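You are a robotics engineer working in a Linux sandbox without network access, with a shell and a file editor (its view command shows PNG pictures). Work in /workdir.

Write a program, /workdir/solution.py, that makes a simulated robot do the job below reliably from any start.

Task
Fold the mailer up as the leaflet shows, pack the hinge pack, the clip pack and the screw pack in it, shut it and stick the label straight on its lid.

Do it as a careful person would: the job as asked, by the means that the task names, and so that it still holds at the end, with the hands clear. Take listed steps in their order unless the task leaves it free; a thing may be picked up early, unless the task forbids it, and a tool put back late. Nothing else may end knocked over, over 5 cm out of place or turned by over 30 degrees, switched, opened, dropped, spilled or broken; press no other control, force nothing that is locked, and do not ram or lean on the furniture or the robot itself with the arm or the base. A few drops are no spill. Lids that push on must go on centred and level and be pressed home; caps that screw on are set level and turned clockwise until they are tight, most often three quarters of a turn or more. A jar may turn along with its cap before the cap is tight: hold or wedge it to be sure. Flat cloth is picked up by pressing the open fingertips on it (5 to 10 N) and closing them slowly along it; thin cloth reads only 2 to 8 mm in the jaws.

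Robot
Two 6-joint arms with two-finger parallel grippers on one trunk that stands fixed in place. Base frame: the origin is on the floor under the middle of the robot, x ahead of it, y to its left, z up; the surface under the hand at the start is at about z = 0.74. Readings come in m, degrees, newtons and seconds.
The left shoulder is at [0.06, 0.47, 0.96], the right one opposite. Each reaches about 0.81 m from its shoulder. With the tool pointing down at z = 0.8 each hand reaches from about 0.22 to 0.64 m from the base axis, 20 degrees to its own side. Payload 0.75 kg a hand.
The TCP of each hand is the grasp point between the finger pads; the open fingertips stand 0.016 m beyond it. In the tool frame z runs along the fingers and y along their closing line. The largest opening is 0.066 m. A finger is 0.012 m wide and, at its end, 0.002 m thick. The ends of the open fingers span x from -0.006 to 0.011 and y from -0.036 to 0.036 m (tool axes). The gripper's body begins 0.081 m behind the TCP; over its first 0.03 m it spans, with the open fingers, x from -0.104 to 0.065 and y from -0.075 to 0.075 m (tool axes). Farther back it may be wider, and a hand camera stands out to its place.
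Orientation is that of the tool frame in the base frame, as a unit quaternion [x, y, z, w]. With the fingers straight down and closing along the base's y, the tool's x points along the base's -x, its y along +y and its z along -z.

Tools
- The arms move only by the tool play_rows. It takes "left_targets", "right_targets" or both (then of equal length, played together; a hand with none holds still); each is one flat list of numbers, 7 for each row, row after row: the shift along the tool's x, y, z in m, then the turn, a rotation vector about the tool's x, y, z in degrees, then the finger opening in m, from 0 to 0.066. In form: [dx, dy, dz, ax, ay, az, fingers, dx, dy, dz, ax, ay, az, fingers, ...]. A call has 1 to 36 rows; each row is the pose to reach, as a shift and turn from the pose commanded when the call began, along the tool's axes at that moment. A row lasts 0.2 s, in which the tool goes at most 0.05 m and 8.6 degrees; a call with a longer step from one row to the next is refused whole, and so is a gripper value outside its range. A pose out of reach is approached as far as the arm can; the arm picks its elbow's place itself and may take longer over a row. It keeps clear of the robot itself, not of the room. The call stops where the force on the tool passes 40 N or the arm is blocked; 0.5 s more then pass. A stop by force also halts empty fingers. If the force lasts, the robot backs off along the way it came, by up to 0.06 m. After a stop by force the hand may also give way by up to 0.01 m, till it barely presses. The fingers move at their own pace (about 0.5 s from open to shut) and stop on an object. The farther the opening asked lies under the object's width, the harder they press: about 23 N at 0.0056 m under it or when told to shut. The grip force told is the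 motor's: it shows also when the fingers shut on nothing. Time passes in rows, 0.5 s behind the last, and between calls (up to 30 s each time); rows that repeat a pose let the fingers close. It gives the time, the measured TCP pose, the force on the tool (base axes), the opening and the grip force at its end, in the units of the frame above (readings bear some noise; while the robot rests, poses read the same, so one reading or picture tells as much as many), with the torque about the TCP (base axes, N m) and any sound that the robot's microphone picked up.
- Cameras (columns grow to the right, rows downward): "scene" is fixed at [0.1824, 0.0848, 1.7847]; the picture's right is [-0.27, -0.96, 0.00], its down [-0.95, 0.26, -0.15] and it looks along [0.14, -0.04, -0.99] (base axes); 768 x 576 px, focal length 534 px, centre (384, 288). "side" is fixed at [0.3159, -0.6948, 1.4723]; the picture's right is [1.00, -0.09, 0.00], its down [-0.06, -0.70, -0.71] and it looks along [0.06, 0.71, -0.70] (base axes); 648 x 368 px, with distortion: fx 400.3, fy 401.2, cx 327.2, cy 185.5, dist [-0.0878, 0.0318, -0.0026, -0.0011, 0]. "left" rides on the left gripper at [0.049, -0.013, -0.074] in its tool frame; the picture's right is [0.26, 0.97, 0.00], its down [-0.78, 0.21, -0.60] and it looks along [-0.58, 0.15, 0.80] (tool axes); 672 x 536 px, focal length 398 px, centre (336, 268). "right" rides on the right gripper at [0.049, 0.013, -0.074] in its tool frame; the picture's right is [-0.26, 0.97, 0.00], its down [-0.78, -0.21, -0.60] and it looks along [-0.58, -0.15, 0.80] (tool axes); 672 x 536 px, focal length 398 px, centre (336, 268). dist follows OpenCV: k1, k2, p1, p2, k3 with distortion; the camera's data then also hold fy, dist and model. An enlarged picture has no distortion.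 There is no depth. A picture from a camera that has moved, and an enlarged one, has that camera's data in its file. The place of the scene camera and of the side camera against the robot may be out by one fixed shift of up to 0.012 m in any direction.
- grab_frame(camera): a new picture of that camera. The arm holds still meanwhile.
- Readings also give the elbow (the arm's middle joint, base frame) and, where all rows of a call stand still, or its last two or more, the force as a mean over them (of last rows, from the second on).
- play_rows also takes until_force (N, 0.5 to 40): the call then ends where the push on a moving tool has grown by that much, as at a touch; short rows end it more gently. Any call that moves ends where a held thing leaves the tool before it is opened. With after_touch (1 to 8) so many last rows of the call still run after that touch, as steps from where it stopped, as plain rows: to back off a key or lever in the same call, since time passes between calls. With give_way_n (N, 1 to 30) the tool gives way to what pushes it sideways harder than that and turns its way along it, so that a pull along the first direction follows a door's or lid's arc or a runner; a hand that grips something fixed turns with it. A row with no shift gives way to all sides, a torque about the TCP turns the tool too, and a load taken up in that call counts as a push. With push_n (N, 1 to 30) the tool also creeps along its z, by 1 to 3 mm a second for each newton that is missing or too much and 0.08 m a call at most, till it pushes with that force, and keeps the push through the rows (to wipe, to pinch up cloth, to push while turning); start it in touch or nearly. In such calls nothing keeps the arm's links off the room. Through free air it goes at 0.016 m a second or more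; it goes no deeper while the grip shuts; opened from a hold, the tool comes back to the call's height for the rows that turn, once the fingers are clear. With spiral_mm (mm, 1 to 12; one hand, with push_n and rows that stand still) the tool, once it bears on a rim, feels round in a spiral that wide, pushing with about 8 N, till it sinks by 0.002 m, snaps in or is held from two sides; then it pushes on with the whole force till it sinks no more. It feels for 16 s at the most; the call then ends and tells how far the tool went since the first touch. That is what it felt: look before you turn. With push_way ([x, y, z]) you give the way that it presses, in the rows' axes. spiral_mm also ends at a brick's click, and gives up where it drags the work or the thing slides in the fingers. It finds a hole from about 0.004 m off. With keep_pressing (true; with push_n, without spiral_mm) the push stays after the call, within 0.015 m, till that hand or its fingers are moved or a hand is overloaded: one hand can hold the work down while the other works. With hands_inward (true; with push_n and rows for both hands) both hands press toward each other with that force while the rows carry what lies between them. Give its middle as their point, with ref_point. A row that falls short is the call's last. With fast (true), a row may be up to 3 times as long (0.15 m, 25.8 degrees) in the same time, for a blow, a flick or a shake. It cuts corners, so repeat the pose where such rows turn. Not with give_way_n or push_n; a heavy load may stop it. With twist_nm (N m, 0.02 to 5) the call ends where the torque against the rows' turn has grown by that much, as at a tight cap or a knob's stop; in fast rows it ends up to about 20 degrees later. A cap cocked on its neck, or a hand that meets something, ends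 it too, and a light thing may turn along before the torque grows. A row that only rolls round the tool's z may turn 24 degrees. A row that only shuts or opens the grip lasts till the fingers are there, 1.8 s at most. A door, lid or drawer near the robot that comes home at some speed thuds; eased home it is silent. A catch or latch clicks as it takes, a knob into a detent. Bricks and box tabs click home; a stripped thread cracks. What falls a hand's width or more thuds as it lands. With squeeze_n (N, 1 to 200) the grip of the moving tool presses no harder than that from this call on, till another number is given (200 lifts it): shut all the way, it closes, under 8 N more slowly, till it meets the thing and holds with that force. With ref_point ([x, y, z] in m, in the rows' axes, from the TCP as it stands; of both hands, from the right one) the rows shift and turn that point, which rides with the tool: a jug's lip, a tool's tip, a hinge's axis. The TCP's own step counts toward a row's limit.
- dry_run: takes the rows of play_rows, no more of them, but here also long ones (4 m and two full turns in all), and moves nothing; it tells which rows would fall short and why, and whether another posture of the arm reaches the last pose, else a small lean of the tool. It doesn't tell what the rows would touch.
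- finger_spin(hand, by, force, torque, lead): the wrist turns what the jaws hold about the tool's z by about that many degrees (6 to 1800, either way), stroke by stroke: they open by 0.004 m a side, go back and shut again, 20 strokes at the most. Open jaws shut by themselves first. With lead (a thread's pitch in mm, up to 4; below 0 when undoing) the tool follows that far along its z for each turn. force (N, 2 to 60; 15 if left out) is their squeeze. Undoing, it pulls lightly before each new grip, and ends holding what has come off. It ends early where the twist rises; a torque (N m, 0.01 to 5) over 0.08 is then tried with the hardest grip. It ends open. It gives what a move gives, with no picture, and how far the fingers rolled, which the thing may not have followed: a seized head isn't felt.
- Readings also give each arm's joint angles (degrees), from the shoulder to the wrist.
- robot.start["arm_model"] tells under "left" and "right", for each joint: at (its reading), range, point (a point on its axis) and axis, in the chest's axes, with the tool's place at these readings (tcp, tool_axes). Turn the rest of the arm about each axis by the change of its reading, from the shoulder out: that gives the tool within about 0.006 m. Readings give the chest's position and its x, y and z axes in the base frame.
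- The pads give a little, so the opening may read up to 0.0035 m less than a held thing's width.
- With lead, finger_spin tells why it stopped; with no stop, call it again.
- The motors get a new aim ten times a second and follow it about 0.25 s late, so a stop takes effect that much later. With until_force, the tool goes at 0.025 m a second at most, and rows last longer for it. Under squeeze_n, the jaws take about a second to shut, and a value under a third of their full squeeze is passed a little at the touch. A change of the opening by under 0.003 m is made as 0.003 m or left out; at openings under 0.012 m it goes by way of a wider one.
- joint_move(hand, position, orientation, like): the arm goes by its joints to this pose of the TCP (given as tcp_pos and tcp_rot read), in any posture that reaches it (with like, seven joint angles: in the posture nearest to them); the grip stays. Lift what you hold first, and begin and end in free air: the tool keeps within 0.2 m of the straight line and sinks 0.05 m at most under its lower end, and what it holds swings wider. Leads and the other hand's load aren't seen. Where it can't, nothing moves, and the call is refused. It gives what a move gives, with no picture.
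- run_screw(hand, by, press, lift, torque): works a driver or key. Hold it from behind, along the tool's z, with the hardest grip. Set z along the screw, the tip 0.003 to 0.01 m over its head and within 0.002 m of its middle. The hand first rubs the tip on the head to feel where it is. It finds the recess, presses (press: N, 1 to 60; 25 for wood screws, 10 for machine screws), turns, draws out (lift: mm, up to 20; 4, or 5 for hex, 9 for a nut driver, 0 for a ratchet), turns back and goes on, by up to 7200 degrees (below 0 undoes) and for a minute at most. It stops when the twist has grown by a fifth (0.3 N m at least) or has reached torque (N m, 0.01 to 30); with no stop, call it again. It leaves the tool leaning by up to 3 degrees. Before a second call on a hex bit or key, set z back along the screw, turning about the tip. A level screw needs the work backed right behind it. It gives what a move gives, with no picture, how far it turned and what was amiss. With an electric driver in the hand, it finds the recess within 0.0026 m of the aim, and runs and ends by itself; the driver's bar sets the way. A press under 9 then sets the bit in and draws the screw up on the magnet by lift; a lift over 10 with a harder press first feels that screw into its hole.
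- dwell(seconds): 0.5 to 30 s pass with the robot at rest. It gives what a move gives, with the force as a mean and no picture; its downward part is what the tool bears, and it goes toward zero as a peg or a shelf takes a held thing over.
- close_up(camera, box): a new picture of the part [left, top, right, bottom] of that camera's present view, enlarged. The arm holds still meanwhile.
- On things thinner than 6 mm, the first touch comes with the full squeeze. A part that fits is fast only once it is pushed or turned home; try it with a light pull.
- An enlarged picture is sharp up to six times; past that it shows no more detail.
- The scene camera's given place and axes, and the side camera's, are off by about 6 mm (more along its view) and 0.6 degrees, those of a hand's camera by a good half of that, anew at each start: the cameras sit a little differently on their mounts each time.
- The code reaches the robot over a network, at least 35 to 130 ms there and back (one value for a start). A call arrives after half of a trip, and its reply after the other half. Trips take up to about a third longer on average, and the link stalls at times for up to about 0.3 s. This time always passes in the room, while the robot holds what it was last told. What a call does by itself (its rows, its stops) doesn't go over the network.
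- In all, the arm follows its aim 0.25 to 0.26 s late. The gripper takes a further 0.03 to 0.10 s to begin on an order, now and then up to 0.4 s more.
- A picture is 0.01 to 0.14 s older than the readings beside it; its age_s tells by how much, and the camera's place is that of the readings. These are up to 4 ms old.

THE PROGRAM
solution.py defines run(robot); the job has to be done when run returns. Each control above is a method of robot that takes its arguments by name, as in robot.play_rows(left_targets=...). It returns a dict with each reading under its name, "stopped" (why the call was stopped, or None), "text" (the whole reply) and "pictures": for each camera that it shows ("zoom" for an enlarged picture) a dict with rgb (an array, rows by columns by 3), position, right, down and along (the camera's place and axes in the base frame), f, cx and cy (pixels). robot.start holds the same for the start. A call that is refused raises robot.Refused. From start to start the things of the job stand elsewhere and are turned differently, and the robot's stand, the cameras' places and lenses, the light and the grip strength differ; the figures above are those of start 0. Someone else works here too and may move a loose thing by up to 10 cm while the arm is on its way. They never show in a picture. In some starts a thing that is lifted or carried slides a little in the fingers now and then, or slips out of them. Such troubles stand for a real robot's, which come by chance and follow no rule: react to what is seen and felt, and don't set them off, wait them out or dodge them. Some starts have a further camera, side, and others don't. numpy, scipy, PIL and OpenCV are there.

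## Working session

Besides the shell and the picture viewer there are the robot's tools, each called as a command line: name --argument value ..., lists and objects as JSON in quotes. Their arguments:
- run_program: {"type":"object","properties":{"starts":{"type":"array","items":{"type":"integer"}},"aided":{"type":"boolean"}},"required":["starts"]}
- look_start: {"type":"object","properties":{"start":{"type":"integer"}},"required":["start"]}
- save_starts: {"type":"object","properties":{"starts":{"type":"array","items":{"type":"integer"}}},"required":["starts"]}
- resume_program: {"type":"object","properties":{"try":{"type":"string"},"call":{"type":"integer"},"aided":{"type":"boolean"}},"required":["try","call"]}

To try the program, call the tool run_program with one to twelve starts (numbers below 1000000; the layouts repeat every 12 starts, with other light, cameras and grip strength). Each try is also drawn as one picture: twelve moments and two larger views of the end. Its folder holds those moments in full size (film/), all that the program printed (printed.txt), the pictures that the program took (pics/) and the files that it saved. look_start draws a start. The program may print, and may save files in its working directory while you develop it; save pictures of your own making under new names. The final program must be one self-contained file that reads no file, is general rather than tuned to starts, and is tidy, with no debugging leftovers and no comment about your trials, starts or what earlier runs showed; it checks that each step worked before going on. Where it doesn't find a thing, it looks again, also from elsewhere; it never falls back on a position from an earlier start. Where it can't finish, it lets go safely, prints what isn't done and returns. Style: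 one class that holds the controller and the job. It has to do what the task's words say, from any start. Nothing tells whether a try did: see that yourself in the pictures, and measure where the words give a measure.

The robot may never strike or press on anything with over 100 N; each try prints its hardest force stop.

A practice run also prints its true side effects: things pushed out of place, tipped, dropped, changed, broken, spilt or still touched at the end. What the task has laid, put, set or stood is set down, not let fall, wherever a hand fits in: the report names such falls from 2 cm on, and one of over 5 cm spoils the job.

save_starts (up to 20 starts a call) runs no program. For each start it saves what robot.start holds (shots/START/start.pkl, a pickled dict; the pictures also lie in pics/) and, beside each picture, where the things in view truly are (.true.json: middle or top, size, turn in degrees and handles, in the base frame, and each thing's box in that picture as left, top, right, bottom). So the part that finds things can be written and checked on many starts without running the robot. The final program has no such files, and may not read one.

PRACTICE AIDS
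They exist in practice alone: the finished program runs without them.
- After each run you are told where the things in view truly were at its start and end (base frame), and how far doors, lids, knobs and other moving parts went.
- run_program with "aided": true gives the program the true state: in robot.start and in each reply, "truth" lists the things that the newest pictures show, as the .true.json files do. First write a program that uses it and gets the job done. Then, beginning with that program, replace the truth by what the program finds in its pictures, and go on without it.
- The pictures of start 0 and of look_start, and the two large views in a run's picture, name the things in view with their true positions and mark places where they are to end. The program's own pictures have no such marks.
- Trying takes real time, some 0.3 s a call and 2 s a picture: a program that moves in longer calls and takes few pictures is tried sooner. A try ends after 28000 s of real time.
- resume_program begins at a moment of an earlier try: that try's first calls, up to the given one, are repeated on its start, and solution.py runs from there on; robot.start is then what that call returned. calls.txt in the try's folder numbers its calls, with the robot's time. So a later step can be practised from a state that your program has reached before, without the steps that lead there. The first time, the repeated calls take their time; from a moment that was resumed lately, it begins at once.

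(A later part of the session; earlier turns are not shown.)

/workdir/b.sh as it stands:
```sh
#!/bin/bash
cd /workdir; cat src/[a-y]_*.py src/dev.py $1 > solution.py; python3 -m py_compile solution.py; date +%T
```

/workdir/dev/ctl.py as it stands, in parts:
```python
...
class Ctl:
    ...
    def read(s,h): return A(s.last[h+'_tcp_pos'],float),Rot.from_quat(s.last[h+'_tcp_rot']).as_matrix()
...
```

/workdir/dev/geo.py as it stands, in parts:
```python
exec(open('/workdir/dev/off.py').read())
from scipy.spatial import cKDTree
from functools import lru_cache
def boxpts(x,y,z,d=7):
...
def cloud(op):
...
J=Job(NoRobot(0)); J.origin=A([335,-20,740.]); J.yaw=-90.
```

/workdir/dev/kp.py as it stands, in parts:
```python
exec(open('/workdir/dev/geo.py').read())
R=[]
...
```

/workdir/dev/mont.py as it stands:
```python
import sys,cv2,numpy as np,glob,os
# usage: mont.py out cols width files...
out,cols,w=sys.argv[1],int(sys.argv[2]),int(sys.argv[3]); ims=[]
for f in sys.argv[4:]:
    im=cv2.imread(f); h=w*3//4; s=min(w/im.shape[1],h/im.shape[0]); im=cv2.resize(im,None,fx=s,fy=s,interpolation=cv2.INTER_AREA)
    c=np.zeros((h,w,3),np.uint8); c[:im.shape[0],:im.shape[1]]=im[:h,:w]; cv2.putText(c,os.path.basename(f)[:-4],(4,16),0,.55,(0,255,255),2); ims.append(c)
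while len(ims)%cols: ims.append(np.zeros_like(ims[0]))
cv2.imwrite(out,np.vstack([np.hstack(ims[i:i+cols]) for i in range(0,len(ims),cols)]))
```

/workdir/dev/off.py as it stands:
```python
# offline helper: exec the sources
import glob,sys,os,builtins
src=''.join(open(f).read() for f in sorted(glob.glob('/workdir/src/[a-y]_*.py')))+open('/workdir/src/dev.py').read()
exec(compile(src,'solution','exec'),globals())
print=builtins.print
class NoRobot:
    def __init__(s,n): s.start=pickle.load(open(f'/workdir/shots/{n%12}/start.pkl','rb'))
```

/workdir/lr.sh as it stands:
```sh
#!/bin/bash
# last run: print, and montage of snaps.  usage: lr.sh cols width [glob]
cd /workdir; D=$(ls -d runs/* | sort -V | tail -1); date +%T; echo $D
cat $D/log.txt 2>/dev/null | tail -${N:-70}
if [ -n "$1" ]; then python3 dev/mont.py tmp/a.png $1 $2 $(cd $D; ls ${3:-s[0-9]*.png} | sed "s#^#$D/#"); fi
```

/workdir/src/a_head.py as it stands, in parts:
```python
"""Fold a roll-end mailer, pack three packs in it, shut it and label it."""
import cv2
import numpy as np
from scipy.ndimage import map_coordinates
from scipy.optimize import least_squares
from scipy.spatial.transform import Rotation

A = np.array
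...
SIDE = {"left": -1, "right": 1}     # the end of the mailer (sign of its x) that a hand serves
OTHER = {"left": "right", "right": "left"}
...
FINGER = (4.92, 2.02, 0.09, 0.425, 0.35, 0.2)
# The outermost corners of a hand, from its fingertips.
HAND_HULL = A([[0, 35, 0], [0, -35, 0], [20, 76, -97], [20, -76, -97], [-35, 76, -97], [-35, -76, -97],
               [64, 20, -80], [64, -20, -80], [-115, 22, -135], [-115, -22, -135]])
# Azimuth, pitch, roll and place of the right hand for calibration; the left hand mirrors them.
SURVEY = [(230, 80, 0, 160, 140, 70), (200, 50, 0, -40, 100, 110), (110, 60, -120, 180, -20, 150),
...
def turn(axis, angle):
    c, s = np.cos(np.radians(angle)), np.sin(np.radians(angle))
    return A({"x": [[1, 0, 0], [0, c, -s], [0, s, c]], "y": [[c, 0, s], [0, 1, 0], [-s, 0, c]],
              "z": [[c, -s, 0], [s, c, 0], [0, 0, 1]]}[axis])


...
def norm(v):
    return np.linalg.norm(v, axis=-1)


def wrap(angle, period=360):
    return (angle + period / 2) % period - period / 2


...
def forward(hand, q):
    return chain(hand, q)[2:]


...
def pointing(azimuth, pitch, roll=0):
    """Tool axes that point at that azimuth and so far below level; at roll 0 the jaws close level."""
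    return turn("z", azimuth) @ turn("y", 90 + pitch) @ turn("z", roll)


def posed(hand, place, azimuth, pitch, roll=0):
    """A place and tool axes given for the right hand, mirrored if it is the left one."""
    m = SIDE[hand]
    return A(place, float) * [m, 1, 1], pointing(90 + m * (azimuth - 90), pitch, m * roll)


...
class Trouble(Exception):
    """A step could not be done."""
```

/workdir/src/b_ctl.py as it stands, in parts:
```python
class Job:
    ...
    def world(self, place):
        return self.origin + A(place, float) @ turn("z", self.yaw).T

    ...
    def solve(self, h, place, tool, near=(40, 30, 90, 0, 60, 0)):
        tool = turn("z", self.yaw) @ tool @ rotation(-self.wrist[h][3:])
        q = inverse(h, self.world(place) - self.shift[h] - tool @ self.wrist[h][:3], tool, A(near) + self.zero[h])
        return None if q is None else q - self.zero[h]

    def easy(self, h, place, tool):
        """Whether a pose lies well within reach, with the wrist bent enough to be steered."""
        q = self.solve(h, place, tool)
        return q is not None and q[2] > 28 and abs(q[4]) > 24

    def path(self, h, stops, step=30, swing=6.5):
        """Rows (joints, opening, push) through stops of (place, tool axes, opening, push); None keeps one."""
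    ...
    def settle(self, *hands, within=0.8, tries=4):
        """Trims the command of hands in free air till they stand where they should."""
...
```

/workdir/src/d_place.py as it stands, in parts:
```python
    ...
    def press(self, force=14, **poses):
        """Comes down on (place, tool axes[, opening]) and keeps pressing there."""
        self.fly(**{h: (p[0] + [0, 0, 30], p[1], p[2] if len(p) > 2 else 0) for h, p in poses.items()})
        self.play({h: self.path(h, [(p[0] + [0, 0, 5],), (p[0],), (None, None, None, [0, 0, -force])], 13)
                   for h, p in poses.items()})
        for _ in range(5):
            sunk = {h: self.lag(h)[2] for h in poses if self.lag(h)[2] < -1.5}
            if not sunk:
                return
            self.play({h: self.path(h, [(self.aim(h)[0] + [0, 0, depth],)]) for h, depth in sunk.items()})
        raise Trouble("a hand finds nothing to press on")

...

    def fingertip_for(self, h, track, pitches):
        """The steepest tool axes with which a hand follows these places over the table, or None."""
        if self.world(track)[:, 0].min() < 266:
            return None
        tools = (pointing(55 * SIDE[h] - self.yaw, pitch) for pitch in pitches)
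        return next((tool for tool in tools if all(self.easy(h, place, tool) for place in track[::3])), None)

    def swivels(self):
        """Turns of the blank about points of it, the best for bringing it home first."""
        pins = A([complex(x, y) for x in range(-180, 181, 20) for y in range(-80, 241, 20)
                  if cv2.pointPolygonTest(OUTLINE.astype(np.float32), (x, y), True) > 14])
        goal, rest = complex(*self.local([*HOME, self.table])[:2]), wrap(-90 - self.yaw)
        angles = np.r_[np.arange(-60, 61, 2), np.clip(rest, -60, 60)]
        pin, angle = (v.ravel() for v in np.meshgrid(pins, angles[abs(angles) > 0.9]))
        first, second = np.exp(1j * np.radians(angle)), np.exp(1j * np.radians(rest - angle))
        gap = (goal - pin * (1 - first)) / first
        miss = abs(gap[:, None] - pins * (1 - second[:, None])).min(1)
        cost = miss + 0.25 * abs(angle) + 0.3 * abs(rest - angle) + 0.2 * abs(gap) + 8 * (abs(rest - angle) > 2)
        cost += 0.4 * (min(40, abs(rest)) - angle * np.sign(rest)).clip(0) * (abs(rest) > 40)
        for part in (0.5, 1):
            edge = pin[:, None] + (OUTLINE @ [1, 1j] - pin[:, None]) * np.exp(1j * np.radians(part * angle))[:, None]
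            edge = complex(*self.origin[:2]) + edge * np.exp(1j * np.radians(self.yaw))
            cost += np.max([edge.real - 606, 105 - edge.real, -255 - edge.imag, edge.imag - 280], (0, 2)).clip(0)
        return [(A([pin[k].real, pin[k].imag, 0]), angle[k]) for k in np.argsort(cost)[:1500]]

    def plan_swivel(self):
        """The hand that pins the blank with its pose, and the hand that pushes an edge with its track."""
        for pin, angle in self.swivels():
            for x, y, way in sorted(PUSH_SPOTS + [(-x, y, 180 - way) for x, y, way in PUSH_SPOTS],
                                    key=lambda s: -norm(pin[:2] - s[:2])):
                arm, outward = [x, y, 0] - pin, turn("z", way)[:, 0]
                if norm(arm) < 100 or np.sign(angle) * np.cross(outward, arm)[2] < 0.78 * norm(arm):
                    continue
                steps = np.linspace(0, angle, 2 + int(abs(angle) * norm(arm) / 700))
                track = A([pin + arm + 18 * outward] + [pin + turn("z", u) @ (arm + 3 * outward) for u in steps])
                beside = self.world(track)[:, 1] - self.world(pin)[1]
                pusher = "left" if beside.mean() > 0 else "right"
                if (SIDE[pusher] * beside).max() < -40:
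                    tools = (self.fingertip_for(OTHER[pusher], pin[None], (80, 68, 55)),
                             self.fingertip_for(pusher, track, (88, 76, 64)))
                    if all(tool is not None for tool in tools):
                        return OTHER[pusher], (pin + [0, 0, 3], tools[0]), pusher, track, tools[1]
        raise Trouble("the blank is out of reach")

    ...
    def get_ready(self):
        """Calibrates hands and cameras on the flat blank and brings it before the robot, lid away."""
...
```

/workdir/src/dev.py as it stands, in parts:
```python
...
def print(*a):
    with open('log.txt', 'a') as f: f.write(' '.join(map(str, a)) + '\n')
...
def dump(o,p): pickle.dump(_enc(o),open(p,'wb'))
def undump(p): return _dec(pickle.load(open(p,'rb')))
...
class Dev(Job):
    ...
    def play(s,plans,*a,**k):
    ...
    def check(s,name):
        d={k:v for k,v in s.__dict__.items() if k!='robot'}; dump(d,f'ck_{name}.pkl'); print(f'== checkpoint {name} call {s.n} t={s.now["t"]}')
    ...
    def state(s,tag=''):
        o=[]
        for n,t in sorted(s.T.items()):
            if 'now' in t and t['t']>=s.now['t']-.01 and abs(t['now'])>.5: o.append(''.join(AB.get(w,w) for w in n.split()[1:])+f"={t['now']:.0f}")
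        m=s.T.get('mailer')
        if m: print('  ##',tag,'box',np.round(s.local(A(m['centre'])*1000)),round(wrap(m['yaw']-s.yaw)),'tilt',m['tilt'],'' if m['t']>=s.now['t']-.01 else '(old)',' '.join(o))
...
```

run_program --starts '[11]' --aided true

```text
start 11: the program ran to its end; ended at 48 s after 213 calls; force stops 0; side effects: none; picture: runs/022_start11/film.png
truly, at the start (base frame, m): mailer middle [0.342, 0.01, 0.741], turned -81.0 degrees; hinge pack middle [0.405, 0.233, 0.748], turned 148.0 degrees; mailer inside top [0.346, 0.011, 0.743], turned -81.0 degrees; clip pack middle [0.309, 0.279, 0.748], turned -5.0 degrees; screw pack middle [0.574, 0.427, 0.748], turned 124.0 degrees; label middle [0.455, -0.428, 0.815], turned -66.0 degrees; mailer left back ear middle [0.403, 0.14, 0.741], turned to 0.0 degrees (shut 90.0, open 0.0); mailer left inner wall middle [0.313, 0.195, 0.741], turned to 0.0 degrees (shut 90.0, open 0.0); mailer left lid wing middle [0.486, 0.141, 0.741], turned to 0.0 degrees (shut 90.0, open 0.0); mailer right outer wall middle [0.362, -0.114, 0.741], turned to -0.0 degrees (shut 90.0, open 0.0); mailer left wall top middle [0.317, 0.165, 0.741], turned to 0.0 degrees (shut 90.0, open 0.0); mailer right wall top middle [0.367, -0.145, 0.741], turned to 0.0 degrees (shut 90.0, open 0.0); mailer right front ear middle [0.282, -0.12, 0.741], turned to -0.0 degrees (shut 90.0, open 0.0); mailer right inner wall middle [0.371, -0.175, 0.741], turned to 0.0 degrees (shut 90.0, open 0.0); mailer left outer wall middle [0.322, 0.134, 0.741], turned to -0.0 degrees (shut 90.0, open 0.0); mailer right back ear middle [0.44, -0.095, 0.741], turned to 0.0 degrees (shut 90.0, open 0.0)
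truly, at the end (base frame, m): mailer middle [0.342, 0.01, 0.741], turned -81.0 degrees; hinge pack middle [0.405, 0.233, 0.748], turned 148.0 degrees; mailer inside top [0.346, 0.011, 0.743], turned -81.0 degrees; clip pack middle [0.309, 0.279, 0.748], turned -5.0 degrees; screw pack middle [0.574, 0.427, 0.748], turned 124.0 degrees; label middle [0.455, -0.428, 0.815], turned -66.0 degrees; mailer back wall middle [0.423, 0.023, 0.741], turned to -0.0 degrees (shut 90.0, open 0.0); mailer lid middle [0.502, 0.035, 0.741], turned to -0.0 degrees (shut 90.0, open 0.0); mailer right back ear middle [0.44, -0.095, 0.741], turned to 0.0 degrees (shut 90.0, open 0.0); mailer right outer wall middle [0.362, -0.114, 0.741], turned to -0.0 degrees (shut 90.0, open 0.0); mailer left back ear middle [0.403, 0.14, 0.741], turned to 0.0 degrees (shut 90.0, open 0.0); mailer front wall middle [0.262, -0.003, 0.741], turned to -0.0 degrees (shut 90.0, open 0.0); mailer left outer wall middle [0.322, 0.134, 0.741], turned to -0.0 degrees (shut 90.0, open 0.0); mailer right lid wing middle [0.519, -0.07, 0.741], turned to 0.0 degrees (shut 90.0, open 0.0); mailer right wall top middle [0.367, -0.145, 0.741], turned to 0.0 degrees (shut 90.0, open 0.0); mailer left lid wing middle [0.486, 0.141, 0.741], turned to 0.0 degrees (shut 90.0, open 0.0)
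truly, parts that move: mailer left back ear turns from 90 (shut) to 0 (open) degrees: 0 at the start, 0 to 0 on the way, 0 at the end; mailer left inner wall turns from 90 (shut) to 0 (open) degrees: 0 at the start, 0 to 0 on the way, 0 at the end; mailer left lid wing turns from 90 (shut) to 0 (open) degrees: 0 at the start, 0 to 0 on the way, 0 at the end; mailer right outer wall turns from 90 (shut) to 0 (open) degrees: -0 at the start, -0 to -0 on the way, -0 at the end; mailer left wall top turns from 90 (shut) to 0 (open) degrees: 0 at the start, 0 to 0 on the way, 0 at the end; mailer right wall top turns from 90 (shut) to 0 (open) degrees: 0 at the start, 0 to 0 on the way, 0 at the end; mailer right front ear turns from 90 (shut) to 0 (open) degrees: -0 at the start, -0 to -0 on the way, -0 at the end; mailer right inner wall turns from 90 (shut) to 0 (open) degrees: 0 at the start, 0 to 0 on the way, 0 at the end
```

```bash
cd /workdir && ./lr.sh | cut -c1-700
```

```text
06:20:42
runs/022_start11
right hand would fall short: row 25, 26, 27, 28, 29, 30, 31, 32, 33, 34, 35, 36 (row 25: the arm would meet the other arm; short by 0.008 m and 0.0 degrees; no clear posture reaches the last pose from here; it does with the tool turned by [29.0, -7.0, 0.0] degrees about the base axes)
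every row is in reach
right hand would fall short: row 33, 34, 35, 36 (row 33: the arm would meet the other arm; short by 0.01 m and 0.0 degrees; no clear posture reaches the last pose from here; it does with the tool turned by [28.0, 12.0, 0.0] degrees about the base axes)
```

```bash
cd /workdir && cat > dev/dry.py <<'E'
exec(open('/workdir/dev/geo.py').read())
import re
D=undump('runs/022_start11/dry.pkl'); out=[]
for sent,q,g,P,op,t in D:
    m=re.search(r'row (\d+): the arm would meet the other arm; short by ([\d.]+)',t)
    L=forward('left',q); CL,LL=cloud(round(g)); WL=CL@L[1].T+L[0]; tr=cKDTree(WL); CR,LR=cloud(round(op))
    def dist(p,T):
        d,i=tr.query(CR@T.T+p); k=d.argmin(); return d[k],LR[k][:2],LL[i[k]][:2]
    if m:
        k=int(m[1])-1; p,T=P[k]; u=(P[0][0]-P[-1][0]); u/=norm(u)
        a=dist(*P[k-1]) if k else (999,); b=dist(p,T); out.append((round(a[0]),round(b[0]),b[1]+'/'+b[2],int(g),int(op)))
    elif 'every' in t: out.append((-1,round(min(dist(*p)[0] for p in P[::2])),'free',0,0))
from collections import defaultdict
G=defaultdict(list)
for o in out: G['/'.join(sorted(o[2].replace('f+','f').replace('f-','f').split('/')))].append(o[:2] if o[0]>=0 else o[1])
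for k,v in G.items(): print(k,sorted(v))
E
python3 dev/dry.py
```

```text
d4/f [(0, 0), (0, 0), (0, 1), (1, 0), (1, 0), (1, 0), (1, 1), (1, 1)]
free [0, 0, 0, 0, 0, 0, 0, 0, 0, 0, 0, 0, 0, 0, 0, 0, 0, 0, 0, 0, 0, 0, 0, 0, 0, 0, 0, 0, 0, 1, 1, 1, 1, 1, 1, 1, 1, 1, 1, 1, 1, 1, 1, 1, 1, 1, 1, 1, 1, 1, 1, 1, 1, 1, 1, 1, 1, 1, 1, 1, 1, 1, 1, 1, 1, 1, 1, 1, 1, 1, 2, 2, 2, 2, 2, 2, 2, 3, 3, 3, 3, 4, 4, 6, 8, 8, 19, 22, 27, 31, 39]
f/f [(0, 0), (0, 0), (0, 0), (0, 1), (0, 1), (1, 0), (1, 1), (1, 1), (1, 1), (1, 1), (1, 1), (1, 1)]
d4/ra [(0, 0), (0, 1), (1, 0), (1, 0), (1, 0), (1, 0), (1, 0), (1, 0), (1, 1), (1, 1), (1, 1), (1, 1), (2, 1), (2, 1), (2, 1)]
d4/d4 [(0, 0), (0, 0), (0, 1), (1, 0), (1, 1), (1, 1), (1, 1), (1, 1), (1, 1), (2, 1)]
bo/d4 [(1, 1), (1, 1), (1, 1), (1, 1), (1, 2), (1, 2), (2, 1), (2, 1), (2, 2), (2, 2)]
bo/f [(1, 1)]
ca/ra [(2, 0), (2, 1)]
f/ra [(0, 1), (1, 0), (1, 0), (1, 1), (1, 1), (1, 1), (1, 1), (1, 1), (1, 1), (1, 1), (1, 1), (1, 1), (1, 1), (1, 1)]
ra/ra [(1, 1), (1, 1), (1, 1)]
ca/f [(0, 1), (1, 1), (1, 1)]
bo/ra [(3, 1)]
```

```bash
cd /workdir && cat dev/chk2.py && python3 - <<'E'
s=open('src/a_head.py').read()
a=s.index('# The outermost corners'); b=s.index('# Azimuth, pitch')
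s=s[:a]+'''# A hand as boxes, from its fingertips: fingers, rail, the two cameras, body.
HAND_BOXES = [((-8, -12, -30), (8, 12, 0)), ((-30, -36, -95), (20, 36, -40)), ((-35, -76, -125), (20, 76, -97)),
              ((30, -24, -112), (64, 24, -82)), ((-115, -22, -160), (-40, 22, -100)), ((-38, -32, -250), (38, 32, -125))]
HAND = np.vstack([np.stack(np.meshgrid(*(np.linspace(a, b, 2 + (b - a) // 20) for a, b in zip(*box))), -1).reshape(-1, 3)
                  for box in HAND_BOXES])
'''+s[b:]
s=s.replace('''from scipy.spatial.transform''','''from scipy.spatial import cKDTree
from scipy.spatial.transform''')
s=s.replace('''def posed(''','''def hands_gap(one, other):
    """How far apart two hands stay in these poses."""
    return cKDTree(one[0] + HAND @ one[1].T).query(other[0] + HAND @ other[1].T)[0].min()


def posed(''')
open('src/a_head.py','w').write(s)
s=open('src/d_place.py').read()
a=s.index('    def fingertip_for'); b=s.index('    def swivels')
s=s[:a]+'''    def fingertips_for(self, h, track, pitches):
        """Tool axes with which a hand can follow these places over the table, the steepest first."""
        if self.world(track)[:, 0].min() < 266:
            return []
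        tools = (pointing(55 * SIDE[h] - self.yaw, pitch, roll * SIDE[h]) for pitch in pitches for roll in (0, 50))
        return [tool for tool in tools if all(self.easy(h, place, tool) for place in track[::3])]

'''+s[b:]
a=s.index('                if (SIDE[pusher] * beside)'); b=s.index('        raise Trouble("the blank is out of reach")')
s=s[:a]+'''                if (SIDE[pusher] * beside).max() > -40:
                    continue
                for held, tool in product(self.fingertips_for(OTHER[pusher], pin[None], (80, 68, 55)),
                                          self.fingertips_for(pusher, track, (88, 76, 64))):
                    if all(hands_gap((pin, held), (place, tool)) > 35 for place in (*track[::3], track[-1])):
                        return OTHER[pusher], (pin + [0, 0, 3], held), pusher, track, tool
'''+s[b:]
s=s.replace('''        self.play({h: self.path(h, [(p[0] + [0, 0, 5],), (p[0],), (None, None, None, [0, 0, -force])], 13)
                   for h, p in poses.items()})
''','''        self.play({h: self.path(h, [(p[0] + [0, 0, 8],)], 13) for h, p in poses.items()})
        self.settle(*poses)
        self.play({h: self.path(h, [(p[0],), (None, None, None, [0, 0, -force])]) for h, p in poses.items()})
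''').replace('< -1.5}','< -2.5}')
open('src/d_place.py','w').write(s)
s=open('src/a_head.py').read()
s=s.replace('import cv2\n','from itertools import product\n\nimport cv2\n'); open('src/a_head.py','w').write(s)
s=open('dev/geo.py').read()
s=s.replace("from scipy.spatial import cKDTree\n","HAND_HULL=HAND\n"); open('dev/geo.py','w').write(s)
E
python3 - <<'E'
exec(open('/workdir/dev/geo.py').read())
for r in (-50,0,50): print(r,-pointing(55,80,r)[:,0], J.solve('right',A([60,0,0.]),pointing(55+90,80,r)))
E
time python3 dev/chk2.py
```

```text
exec(open('/workdir/dev/geo.py').read())
import json
rng=np.random.default_rng(1)
cases=[(317,55,-78),(362,25,-60),(425,-42,75),(445,52,132),(354,-72,-92),(510,-100,60),(380,110,-113),(310,-110,-57),(400,110,90),(338,-30,-90),(350,-15,-90),(338,-15,-85),(480,0,-90),(300,200,-90),(330,-170,-90)]
cases=cases[:9]+[(rng.uniform(400,500),rng.uniform(-110,110),rng.uniform(55,135)) for _ in range(14)]
for x,y,yaw in cases:
    J.origin=A([x,y,740.]); J.yaw=yaw; out=[]; t=time.time()
    for k in range(10):
        if J.at_home(): break
        try: pinner,pin,pusher,track,tool=J.plan_swivel()
        except Trouble: out.append('FAIL'); break
        p=pin[0]*[1,1,0]; a=wrap(np.degrees(np.angle(complex(*(track[-1]-p)[:2])/complex(*(track[1]-p)[:2]))))+rng.normal()*.7
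        J.origin=J.world(p-turn('z',a)@p); J.yaw=wrap(J.yaw+a); E=J.world(OUTLINE@np.eye(2,3))
        out.append(f'{a:.0f}@{p[0]:.0f},{p[1]:.0f}{pusher[0]}[{E[:,0].max():.0f},{E[:,1].min():.0f}]')
    print((round(x),round(y),round(yaw)),out,J.origin[:2].round(),round(J.yaw),round(time.time()-t,1))
-50 [-0.26  0.96  0.11] [ 54.95  36.8   97.99   0.02  35.2  -50.07]
0 [0.56 0.81 0.17] [54.8  36.86 97.85  0.06 35.29 -0.25]
50 [0.99 0.08 0.11] [54.65 36.8  97.99  0.11 35.2  49.56]
(317, 55, -78) ['20@20,180l[589,-211]', '-30@0,-20l[598,-231]'] [336. -14.] -89 0.4
(362, 25, -60) ['-29@-80,-60r[594,-231]'] [332. -14.] -89 0.1
(425, -42, 75) ['-42@120,40r[543,-171]', '-34@0,0l[555,-125]', '-48@60,40r[570,-149]', '-42@-20,-60l[593,-219]', '2@-40,220l[594,-228]'] [332. -12.] -89 1.4
(445, 52, 132) ['45@-120,40l[596,-281]', '18@100,180r[536,-259]', '45@-40,0r[596,-225]', '29@0,0r[599,-232]'] [337. -16.] -91 3.8
(354, -72, -92) ['-22@-100,180r[596,-209]', '27@-20,40r[600,-232]'] [338. -15.] -88 0.2
(510, -100, 60) ['-61@140,40r[621,-107]', '-55@-60,60l[582,-223]', '-32@20,0l[602,-233]'] [340. -16.] -88 0.6
(380, 110, -113) ['41@60,180l[599,-232]', '-20@20,0l[602,-230]'] [339. -14.] -92 0.2
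(310, -110, -57) ['-42@80,180r[606,-191]', '10@0,240l[598,-231]'] [336. -15.] -89 0.2
(400, 110, 90) ['-53@0,120l[551,-153]', '-41@-20,0l[574,-113]', '-48@-40,0l[587,-224]', '-38@0,20l[598,-231]'] [337. -15.] -90 0.6
(451, 99, 67) ['-50@-40,180l[578,-162]', '-21@40,60r[554,-131]', '-47@60,40r[577,-154]', '-40@-20,-60l[593,-217]', '5@-80,180l[601,-233]', '-2@20,0l[600,-231]'] [339. -15.] -89 1.9
(495, -41, 89) ['-45@160,0r[570,-176]', '-41@-20,20l[593,-125]', '-48@20,80r[554,-158]', '-43@0,-60l[601,-231]'] [339. -14.] -88 0.9
(483, -20, 99) ['48@-60,100l[602,-232]', '23@0,40r[602,-239]', '50@-20,80l[546,-249]', '50@-20,0l[599,-229]'] [337. -13.] -91 1.1
(403, 56, 98) ['43@-120,-40l[536,-256]', '36@60,20r[560,-236]', '55@-40,60l[553,-252]', '37@-40,-40r[602,-230]'] [340. -14.] -91 0.8
(433, 63, 79) ['-47@0,100l[594,-157]', '-28@-20,20l[599,-131]', '-40@20,100r[538,-147]', '-52@0,-40l[597,-230]'] [335. -14.] -88 1.3
(445, -81, 87) ['-54@140,-40r[557,-145]', '-36@-20,0l[573,-111]', '-35@20,80r[536,-138]', '-52@0,-60l[600,-234]'] [338. -17.] -89 1.3
(420, -52, 115) ['44@60,140r[590,-214]', '38@-60,60l[552,-253]', '61@-20,20r[602,-233]', '10@-20,0r[601,-231]'] [339. -14.] -92 0.6
(428, -3, 133) ['52@60,140r[550,-176]', '46@-120,80l[567,-246]', '37@-20,-20r[600,-232]'] [338. -16.] -92 1.4
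(496, 49, 98) ['56@-140,40l[580,-261]', '24@60,-20r[598,-239]', '55@-20,60r[587,-238]', '36@0,0r[601,-233]'] [339. -17.] -91 1.1
(428, -75, 133) ['52@60,140r[550,-245]', '47@-40,60l[551,-253]', '38@-40,-40r[599,-231]'] [338. -15.] -90 1.0
(452, -85, 105) ['33@20,180r[598,-230]', '25@0,60r[602,-245]', '19@-60,80l[573,-257]', '-2@0,60l[574,-255]', '2@60,0r[575,-255]', '-2@60,0r[574,-255]', '2@60,0r[575,-255]', '-1@60,0r[574,-255]', '2@60,0r[575,-255]', '56@0,40r[582,-224]'] [325. -11.] -122 14.1
(478, 25, 128) ['-21@60,-80r[583,-177]', '36@-140,20l[568,-251]', '21@80,-20r[605,-245]', '18@-20,160l[553,-243]', '49@-40,60l[555,-253]', '37@-40,-40r[600,-232]'] [339. -16.] -90 3.6
(404, 6, 92) ['48@-80,20l[532,-250]', '32@60,20r[560,-239]', '52@-40,60l[533,-256]', '39@-40,-20r[598,-240]', '5@-40,-60r[598,-233]'] [337. -17.] -91 1.2
(406, 31, 123) ['52@-20,20r[600,-239]', '47@-20,80l[555,-248]', '46@-20,0l[603,-234]'] [341. -18.] -91 0.4
real	0m38.627s
user	0m34.664s
sys	0m4.147s
```

```bash
cd /workdir && python3 - <<'E'
s=open('src/d_place.py').read()
s=s.replace('''* (abs(rest) > 40)
''','''* (abs(rest) > 40) + 80 * (abs(angle) < 0.2 * abs(rest))
''')
open('src/d_place.py','w').write(s)
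E
python3 dev/chk2.py | awk '{print NF-7, $0}' | sort -n | tail -4 | cut -c1-250
cat > dev/e7.py <<'E'
def main(robot):
    j=Dev(robot); fb=j.find_blank; cal=j.calibrate; ps=j.plan_swivel; k=[0]
    def f():
        v=fb(); print('blank',j.origin,round(j.yaw,1)); return v
    def c(views):
        k[0]+=1; dump((views,j.origin,j.yaw,j.T),f'views{k[0]}.pkl'); ok=cal(views); j.state('cal')
        print(ok,j.table,[round(float(np.median(e)),2) for e in j.fit_error if len(e)]); return ok
    def p():
        r=ps(); pin=r[1][0]*[1,1,0]; t=r[3]; a=wrap(np.degrees(np.angle(complex(*(t[-1]-pin)[:2])/complex(*(t[1]-pin)[:2]))))
        print('  plan',r[2],pin,t[1],round(a),'->',j.world(pin-turn('z',a)@pin).round(),round(wrap(j.yaw+a))); return r
    j.find_blank=f; j.calibrate=c; j.plan_swivel=p
    j.get_ready(); del j.find_blank,j.calibrate,j.plan_swivel; j.check('cal')
E
./b.sh dev/e7.py
```

```text
4 (496, 49, 98) ['56@-140,40l[580,-261]', '24@60,-20r[598,-239]', '55@-20,60r[587,-238]', '36@0,0r[601,-233]'] [339. -17.] -91 1.0
5 (425, -42, 75) ['-42@120,40r[543,-171]', '-34@0,0l[555,-125]', '-48@60,40r[570,-149]', '-42@-20,-60l[593,-219]', '2@-40,220l[594,-228]'] [332. -12.] -89 1.5
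6 (451, 99, 67) ['-50@-40,180l[578,-162]', '-21@40,60r[554,-131]', '-47@60,40r[577,-154]', '-40@-20,-60l[593,-217]', '5@-80,180l[601,-233]', '-2@20,0l[600,-231]'] [339. -15.] -89 1.8
6 (478, 25, 128) ['-30@60,40l[578,-226]', '36@-120,80l[551,-225]', '42@0,20r[573,-253]', '53@-20,80l[536,-258]', '40@-40,-60r[599,-220]', '2@-20,240l[599,-228]'] [338. -12.] -90 4.6
06:22:40
```

run_program --starts '[0,4,5,7]' --aided true

```text
start 0: the program ran to its end; ended at 89 s after 76 calls; force stops 0; side effects: pk mailer front is still touched; picture: runs/023_start0/film.png
truly, at the start (base frame, m): mailer middle [0.317, 0.055, 0.741], turned -78.0 degrees; hinge pack middle [0.272, 0.342, 0.748], turned -142.0 degrees; mailer inside top [0.321, 0.055, 0.743], turned -78.0 degrees; clip pack middle [0.572, 0.273, 0.748], turned -105.0 degrees; screw pack middle [0.392, 0.307, 0.748], turned 17.0 degrees; label middle [0.462, -0.352, 0.815], turned -79.0 degrees; mailer right outer wall middle [0.343, -0.069, 0.741], turned to -0.0 degrees (shut 90.0, open 0.0); mailer right wall top middle [0.35, -0.099, 0.741], turned to 0.0 degrees (shut 90.0, open 0.0); mailer left back ear middle [0.371, 0.187, 0.741], turned to 0.0 degrees (shut 90.0, open 0.0); mailer right back ear middle [0.42, -0.045, 0.741], turned to 0.0 degrees (shut 90.0, open 0.0); mailer left lid wing middle [0.454, 0.193, 0.741], turned to 0.0 degrees (shut 90.0, open 0.0); mailer right inner wall middle [0.356, -0.128, 0.741], turned to 0.0 degrees (shut 90.0, open 0.0); mailer right front ear middle [0.263, -0.078, 0.741], turned to -0.0 degrees (shut 90.0, open 0.0); mailer left inner wall middle [0.278, 0.238, 0.741], turned to 0.0 degrees (shut 90.0, open 0.0); mailer left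 wall top middle [0.284, 0.208, 0.741], turned to 0.0 degrees (shut 90.0, open 0.0); mailer left outer wall middle [0.291, 0.178, 0.741], turned to -0.0 degrees (shut 90.0, open 0.0)
truly, at the end (base frame, m): mailer middle [0.319, 0.022, 0.742], turned -67.0 degrees; hinge pack middle [0.272, 0.342, 0.748], turned -142.0 degrees; mailer inside top [0.322, 0.024, 0.743], turned -67.0 degrees; clip pack middle [0.572, 0.273, 0.748], turned -105.0 degrees; screw pack middle [0.392, 0.307, 0.748], turned 17.0 degrees; label middle [0.462, -0.352, 0.815], turned -79.0 degrees; mailer front wall middle [0.244, -0.01, 0.741], turned to 0.0 degrees (shut 90.0, open 0.0); mailer left lid wing middle [0.426, 0.184, 0.742], turned to 0.0 degrees (shut 90.0, open 0.0); mailer tuck flap middle [0.538, 0.115, 0.742], turned to 0.0 degrees (shut 90.0, open 0.0); mailer right front ear middle [0.291, -0.118, 0.742], turned to 0.0 degrees (shut 90.0, open 0.0); mailer lid middle [0.467, 0.085, 0.741], turned to 0.0 degrees (shut 90.0, open 0.0); mailer right outer wall middle [0.368, -0.094, 0.742], turned to 0.0 degrees (shut 90.0, open 0.0); mailer left front ear middle [0.199, 0.1, 0.742], turned to 0.0 degrees (shut 90.0, open 0.0); mailer back wall middle [0.394, 0.054, 0.742], turned to -0.0 degrees (shut 90.0, open 0.0); mailer left back ear middle [0.346, 0.163, 0.742], turned to 0.0 degrees (shut 90.0, open 0.0); mailer right wall top middle [0.38, -0.122, 0.742], turned to 0.0 degrees (shut 90.0, open 0.0)
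truly, parts that move: mailer right outer wall turns from 90 (shut) to 0 (open) degrees: -0 at the start, -0 to -0 on the way, 0 at the end; mailer right wall top turns from 90 (shut) to 0 (open) degrees: 0 at the start, 0 to 0 on the way, 0 at the end; mailer left back ear turns from 90 (shut) to 0 (open) degrees: 0 at the start, 0 to 0 on the way, 0 at the end; mailer right back ear turns from 90 (shut) to 0 (open) degrees: 0 at the start, 0 to 0 on the way, 0 at the end; mailer left lid wing turns from 90 (shut) to 0 (open) degrees: 0 at the start, 0 to 0 on the way, 0 at the end; mailer right inner wall turns from 90 (shut) to 0 (open) degrees: 0 at the start, 0 to 0 on the way, 0 at the end; mailer right front ear turns from 90 (shut) to 0 (open) degrees: -0 at the start, -0 to -0 on the way, 0 at the end; mailer left inner wall turns from 90 (shut) to 0 (open) degrees: 0 at the start, 0 to 0 on the way, 0 at the end

start 4: the program ran to its end; ended at 135 s after 108 calls; force stops 3, the hardest at 50 N; side effects: none; picture: runs/023_start4/film.png
truly, at the start (base frame, m): mailer middle [0.445, 0.052, 0.741], turned 132.0 degrees; hinge pack middle [0.326, 0.297, 0.748], turned 48.0 degrees; mailer inside top [0.442, 0.049, 0.743], turned 132.0 degrees; clip pack middle [0.466, 0.257, 0.748], turned -32.0 degrees; screw pack middle [0.52, 0.369, 0.748], turned -151.0 degrees; label middle [0.499, -0.4, 0.815], turned -89.0 degrees; mailer right inner wall middle [0.32, 0.191, 0.741], turned to 0.0 degrees (shut 90.0, open 0.0); mailer right wall top middle [0.34, 0.169, 0.741], turned to 0.0 degrees (shut 90.0, open 0.0); mailer lid middle [0.324, -0.056, 0.741], turned to -0.0 degrees (shut 90.0, open 0.0); mailer right outer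 wall middle [0.361, 0.146, 0.741], turned to -0.0 degrees (shut 90.0, open 0.0); mailer back wall middle [0.384, -0.002, 0.741], turned to -0.0 degrees (shut 90.0, open 0.0); mailer right front ear middle [0.425, 0.194, 0.741], turned to -0.0 degrees (shut 90.0, open 0.0); mailer left lid wing middle [0.395, -0.136, 0.741], turned to 0.0 degrees (shut 90.0, open 0.0); mailer tuck flap middle [0.268, -0.107, 0.741], turned to -0.0 degrees (shut 90.0, open 0.0); mailer left back ear middle [0.464, -0.09, 0.741], turned to 0.0 degrees (shut 90.0, open 0.0); mailer right lid wing middle [0.252, 0.023, 0.741], turned to 0.0 degrees (shut 90.0, open 0.0)
truly, at the end (base frame, m): mailer middle [0.346, -0.006, 0.742], turned -173.0 degrees; hinge pack middle [0.326, 0.297, 0.748], turned 48.0 degrees; mailer inside top [0.347, -0.01, 0.743], turned -173.0 degrees; clip pack middle [0.466, 0.257, 0.748], turned -32.0 degrees; screw pack middle [0.52, 0.369, 0.748], turned -151.0 degrees; label middle [0.499, -0.4, 0.815], turned -89.0 degrees; mailer right lid wing middle [0.26, -0.18, 0.742], turned to 0.0 degrees (shut 90.0, open 0.0); mailer back wall middle [0.356, -0.087, 0.741], turned to -0.0 degrees (shut 90.0, open 0.0); mailer tuck flap middle [0.375, -0.242, 0.742], turned to -0.0 degrees (shut 90.0, open 0.0); mailer front wall middle [0.337, 0.075, 0.742], turned to 0.0 degrees (shut 90.0, open 0.0); mailer lid middle [0.366, -0.166, 0.742], turned to 0.1 degrees (shut 90.0, open 0.0); mailer right outer wall middle [0.221, -0.021, 0.742], turned to 0.0 degrees (shut 90.0, open 0.0); mailer right back ear middle [0.238, -0.1, 0.742], turned to 0.0 degrees (shut 90.0, open 0.0); mailer left outer wall middle [0.471, 0.009, 0.742], turned to 0.0 degrees (shut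 90.0, open 0.0); mailer right front ear middle [0.219, 0.06, 0.742], turned to 0.0 degrees (shut 90.0, open 0.0); mailer right wall top middle [0.191, -0.025, 0.742], turned to 0.0 degrees (shut 90.0, open 0.0)
truly, parts that move: mailer right inner wall turns from 90 (shut) to 0 (open) degrees: 0 at the start, 0 to 0 on the way, 0 at the end; mailer right wall top turns from 90 (shut) to 0 (open) degrees: 0 at the start, 0 to 0 on the way, 0 at the end; mailer lid turns from 90 (shut) to 0 (open) degrees: -0 at the start, -0 to 0.1 on the way, 0.1 at the end; mailer right outer wall turns from 90 (shut) to 0 (open) degrees: -0 at the start, -0 to -0 on the way, 0 at the end; mailer back wall turns from 90 (shut) to 0 (open) degrees: -0 at the start, -0 to -0 on the way, -0 at the end; mailer right front ear turns from 90 (shut) to 0 (open) degrees: -0 at the start, -0 to -0 on the way, 0 at the end; mailer left lid wing turns from 90 (shut) to 0 (open) degrees: 0 at the start, 0 to 0.1 on the way, 0.1 at the end; mailer tuck flap turns from 90 (shut) to 0 (open) degrees: -0 at the start, -0 to -0 on the way, -0 at the end

start 5: the program ran to its end; ended at 122 s after 102 calls; force stops 2, the hardest at 40 N; side effects: pk mailer is still touched; picture: runs/023_start5/film.png
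truly, at the start (base frame, m): mailer middle [0.425, -0.042, 0.741], turned 75.0 degrees; hinge pack middle [0.348, 0.477, 0.748], turned 92.0 degrees; mailer inside top [0.421, -0.041, 0.743], turned 75.0 degrees; clip pack middle [0.49, 0.266, 0.748], turned -87.0 degrees; screw pack middle [0.505, 0.356, 0.748], turned -62.0 degrees; label middle [0.528, -0.341, 0.815], turned -76.0 degrees; mailer left back ear middle [0.317, -0.136, 0.741], turned to 0.0 degrees (shut 90.0, open 0.0); mailer back wall middle [0.346, -0.021, 0.741], turned to -0.0 degrees (shut 90.0, open 0.0); mailer left outer wall middle [0.393, -0.164, 0.741], turned to -0.0 degrees (shut 90.0, open 0.0); mailer left lid wing middle [0.241, -0.104, 0.741], turned to 0.0 degrees (shut 90.0, open 0.0); mailer left wall top middle [0.385, -0.194, 0.741], turned to 0.0 degrees (shut 90.0, open 0.0); mailer lid middle [0.269, 0.0, 0.741], turned to -0.0 degrees (shut 90.0, open 0.0); mailer left inner wall middle [0.377, -0.223, 0.741], turned to 0.0 degrees (shut 90.0, open 0.0); mailer right inner wall middle [0.474, 0.139, 0.741], turned to 0.0 degrees (shut 90.0, open 0.0); mailer left front ear middle [0.472, -0.177, 0.741], turned to -0.0 degrees (shut 90.0, open 0.0); mailer front wall middle [0.504, -0.063, 0.741], turned to 0.0 degrees (shut 90.0, open 0.0)
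truly, at the end (base frame, m): mailer middle [0.344, -0.02, 0.741], turned 38.0 degrees; hinge pack middle [0.348, 0.477, 0.748], turned 92.0 degrees; mailer inside top [0.342, -0.017, 0.743], turned 38.0 degrees; clip pack middle [0.49, 0.266, 0.748], turned -87.0 degrees; screw pack middle [0.505, 0.356, 0.748], turned -62.0 degrees; label middle [0.528, -0.341, 0.815], turned -76.0 degrees; mailer right inner wall middle [0.492, 0.095, 0.742], turned to 0.0 degrees (shut 90.0, open 0.0); mailer right back ear middle [0.388, 0.116, 0.742], turned to 0.0 degrees (shut 90.0, open 0.0); mailer front wall middle [0.394, -0.084, 0.742], turned to 0.0 degrees (shut 90.0, open 0.0); mailer right wall top middle [0.468, 0.076, 0.742], turned to 0.2 degrees (shut 90.0, open 0.0); mailer back wall middle [0.294, 0.044, 0.742], turned to 0.0 degrees (shut 90.0, open 0.0); mailer right outer wall middle [0.444, 0.057, 0.742], turned to 0.0 degrees (shut 90.0, open 0.0); mailer right lid wing middle [0.329, 0.174, 0.742], turned to 0.0 degrees (shut 90.0, open 0.0); mailer left outer wall middle [0.245, -0.098, 0.742], turned to 0.0 degrees (shut 90.0, open 0.0); mailer left front ear middle [0.3, -0.156, 0.742], turned to 0.0 degrees (shut 90.0, open 0.0); mailer right front ear middle [0.487, -0.01, 0.742], turned to 0.1 degrees (shut 90.0, open 0.0)
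truly, parts that move: mailer left back ear turns from 90 (shut) to 0 (open) degrees: 0 at the start, 0 to 0 on the way, 0 at the end; mailer back wall turns from 90 (shut) to 0 (open) degrees: -0 at the start, -0 to -0 on the way, 0 at the end; mailer left outer wall turns from 90 (shut) to 0 (open) degrees: -0 at the start, -0 to -0 on the way, 0 at the end; mailer left lid wing turns from 90 (shut) to 0 (open) degrees: 0 at the start, 0 to 0 on the way, 0 at the end; mailer left wall top turns from 90 (shut) to 0 (open) degrees: 0 at the start, 0 to 0 on the way, -0 at the end; mailer lid turns from 90 (shut) to 0 (open) degrees: -0 at the start, -0 to -0 on the way, 0 at the end; mailer left inner wall turns from 90 (shut) to 0 (open) degrees: 0 at the start, 0 to 0 on the way, 0 at the end; mailer right inner wall turns from 90 (shut) to 0 (open) degrees: 0 at the start, 0 to 0 on the way, 0 at the end

start 7: the program ran to its end; ended at 130 s after 109 calls; force stops 3, the hardest at 40 N; side effects: none; picture: runs/023_start7/film.png
truly, at the start (base frame, m): mailer middle [0.354, -0.072, 0.741], turned -92.0 degrees; hinge pack middle [0.525, 0.358, 0.748], turned 7.0 degrees; mailer inside top [0.358, -0.073, 0.743], turned -92.0 degrees; clip pack middle [0.441, 0.27, 0.748], turned 37.0 degrees; screw pack middle [0.287, 0.274, 0.748], turned -92.0 degrees; label middle [0.457, -0.408, 0.815], turned -115.0 degrees; mailer right outer wall middle [0.349, -0.198, 0.741], turned to -0.0 degrees (shut 90.0, open 0.0); mailer right front ear middle [0.27, -0.188, 0.741], turned to -0.0 degrees (shut 90.0, open 0.0); mailer front wall middle [0.273, -0.07, 0.741], turned to 0.0 degrees (shut 90.0, open 0.0); mailer right wall top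 middle [0.348, -0.229, 0.741], turned to 0.0 degrees (shut 90.0, open 0.0); mailer right back ear middle [0.43, -0.194, 0.741], turned to 0.0 degrees (shut 90.0, open 0.0); mailer back wall middle [0.436, -0.075, 0.741], turned to -0.0 degrees (shut 90.0, open 0.0); mailer right inner wall middle [0.347, -0.26, 0.741], turned to 0.0 degrees (shut 90.0, open 0.0); mailer left front ear middle [0.278, 0.049, 0.741], turned to -0.0 degrees (shut 90.0, open 0.0); mailer left inner wall middle [0.361, 0.115, 0.741], turned to 0.0 degrees (shut 90.0, open 0.0); mailer left wall top middle [0.36, 0.084, 0.741], turned to 0.0 degrees (shut 90.0, open 0.0)
truly, at the end (base frame, m): mailer middle [0.339, -0.008, 0.741], turned -110.0 degrees; hinge pack middle [0.525, 0.358, 0.748], turned 7.0 degrees; mailer inside top [0.343, -0.01, 0.743], turned -110.0 degrees; clip pack middle [0.441, 0.27, 0.748], turned 37.0 degrees; screw pack middle [0.287, 0.274, 0.748], turned -92.0 degrees; label middle [0.457, -0.408, 0.815], turned -115.0 degrees; mailer right lid wing middle [0.454, -0.165, 0.742], turned to 0.0 degrees (shut 90.0, open 0.0); mailer back wall middle [0.416, -0.037, 0.742], turned to 0.0 degrees (shut 90.0, open 0.0); mailer tuck flap middle [0.562, -0.091, 0.742], turned to 0.0 degrees (shut 90.0, open 0.0); mailer lid middle [0.491, -0.064, 0.742], turned to -0.0 degrees (shut 90.0, open 0.0); mailer front wall middle [0.263, 0.02, 0.742], turned to 0.0 degrees (shut 90.0, open 0.0); mailer left outer wall middle [0.383, 0.11, 0.742], turned to 0.0 degrees (shut 90.0, open 0.0); mailer left back ear middle [0.456, 0.075, 0.742], turned to 0.0 degrees (shut 90.0, open 0.0); mailer right back ear middle [0.373, -0.147, 0.742], turned to 0.0 degrees (shut 90.0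, open 0.0); mailer right outer wall middle [0.295, -0.126, 0.742], turned to 0.0 degrees (shut 90.0, open 0.0); mailer left wall top middle [0.394, 0.139, 0.742], turned to 0.0 degrees (shut 90.0, open 0.0)
truly, parts that move: mailer right outer wall turns from 90 (shut) to 0 (open) degrees: -0 at the start, -0 to -0 on the way, 0 at the end; mailer right front ear turns from 90 (shut) to 0 (open) degrees: -0 at the start, -0 to -0 on the way, -0 at the end; mailer front wall turns from 90 (shut) to 0 (open) degrees: 0 at the start, 0 to 0 on the way, 0 at the end; mailer right wall top turns from 90 (shut) to 0 (open) degrees: 0 at the start, 0 to 0 on the way, -0 at the end; mailer right back ear turns from 90 (shut) to 0 (open) degrees: 0 at the start, 0 to 0 on the way, 0 at the end; mailer back wall turns from 90 (shut) to 0 (open) degrees: -0 at the start, -0 to -0 on the way, 0 at the end; mailer right inner wall turns from 90 (shut) to 0 (open) degrees: 0 at the start, 0 to 0 on the way, 0 at the end; mailer left front ear turns from 90 (shut) to 0 (open) degrees: -0 at the start, -0 to -0 on the way, 0 at the end
```

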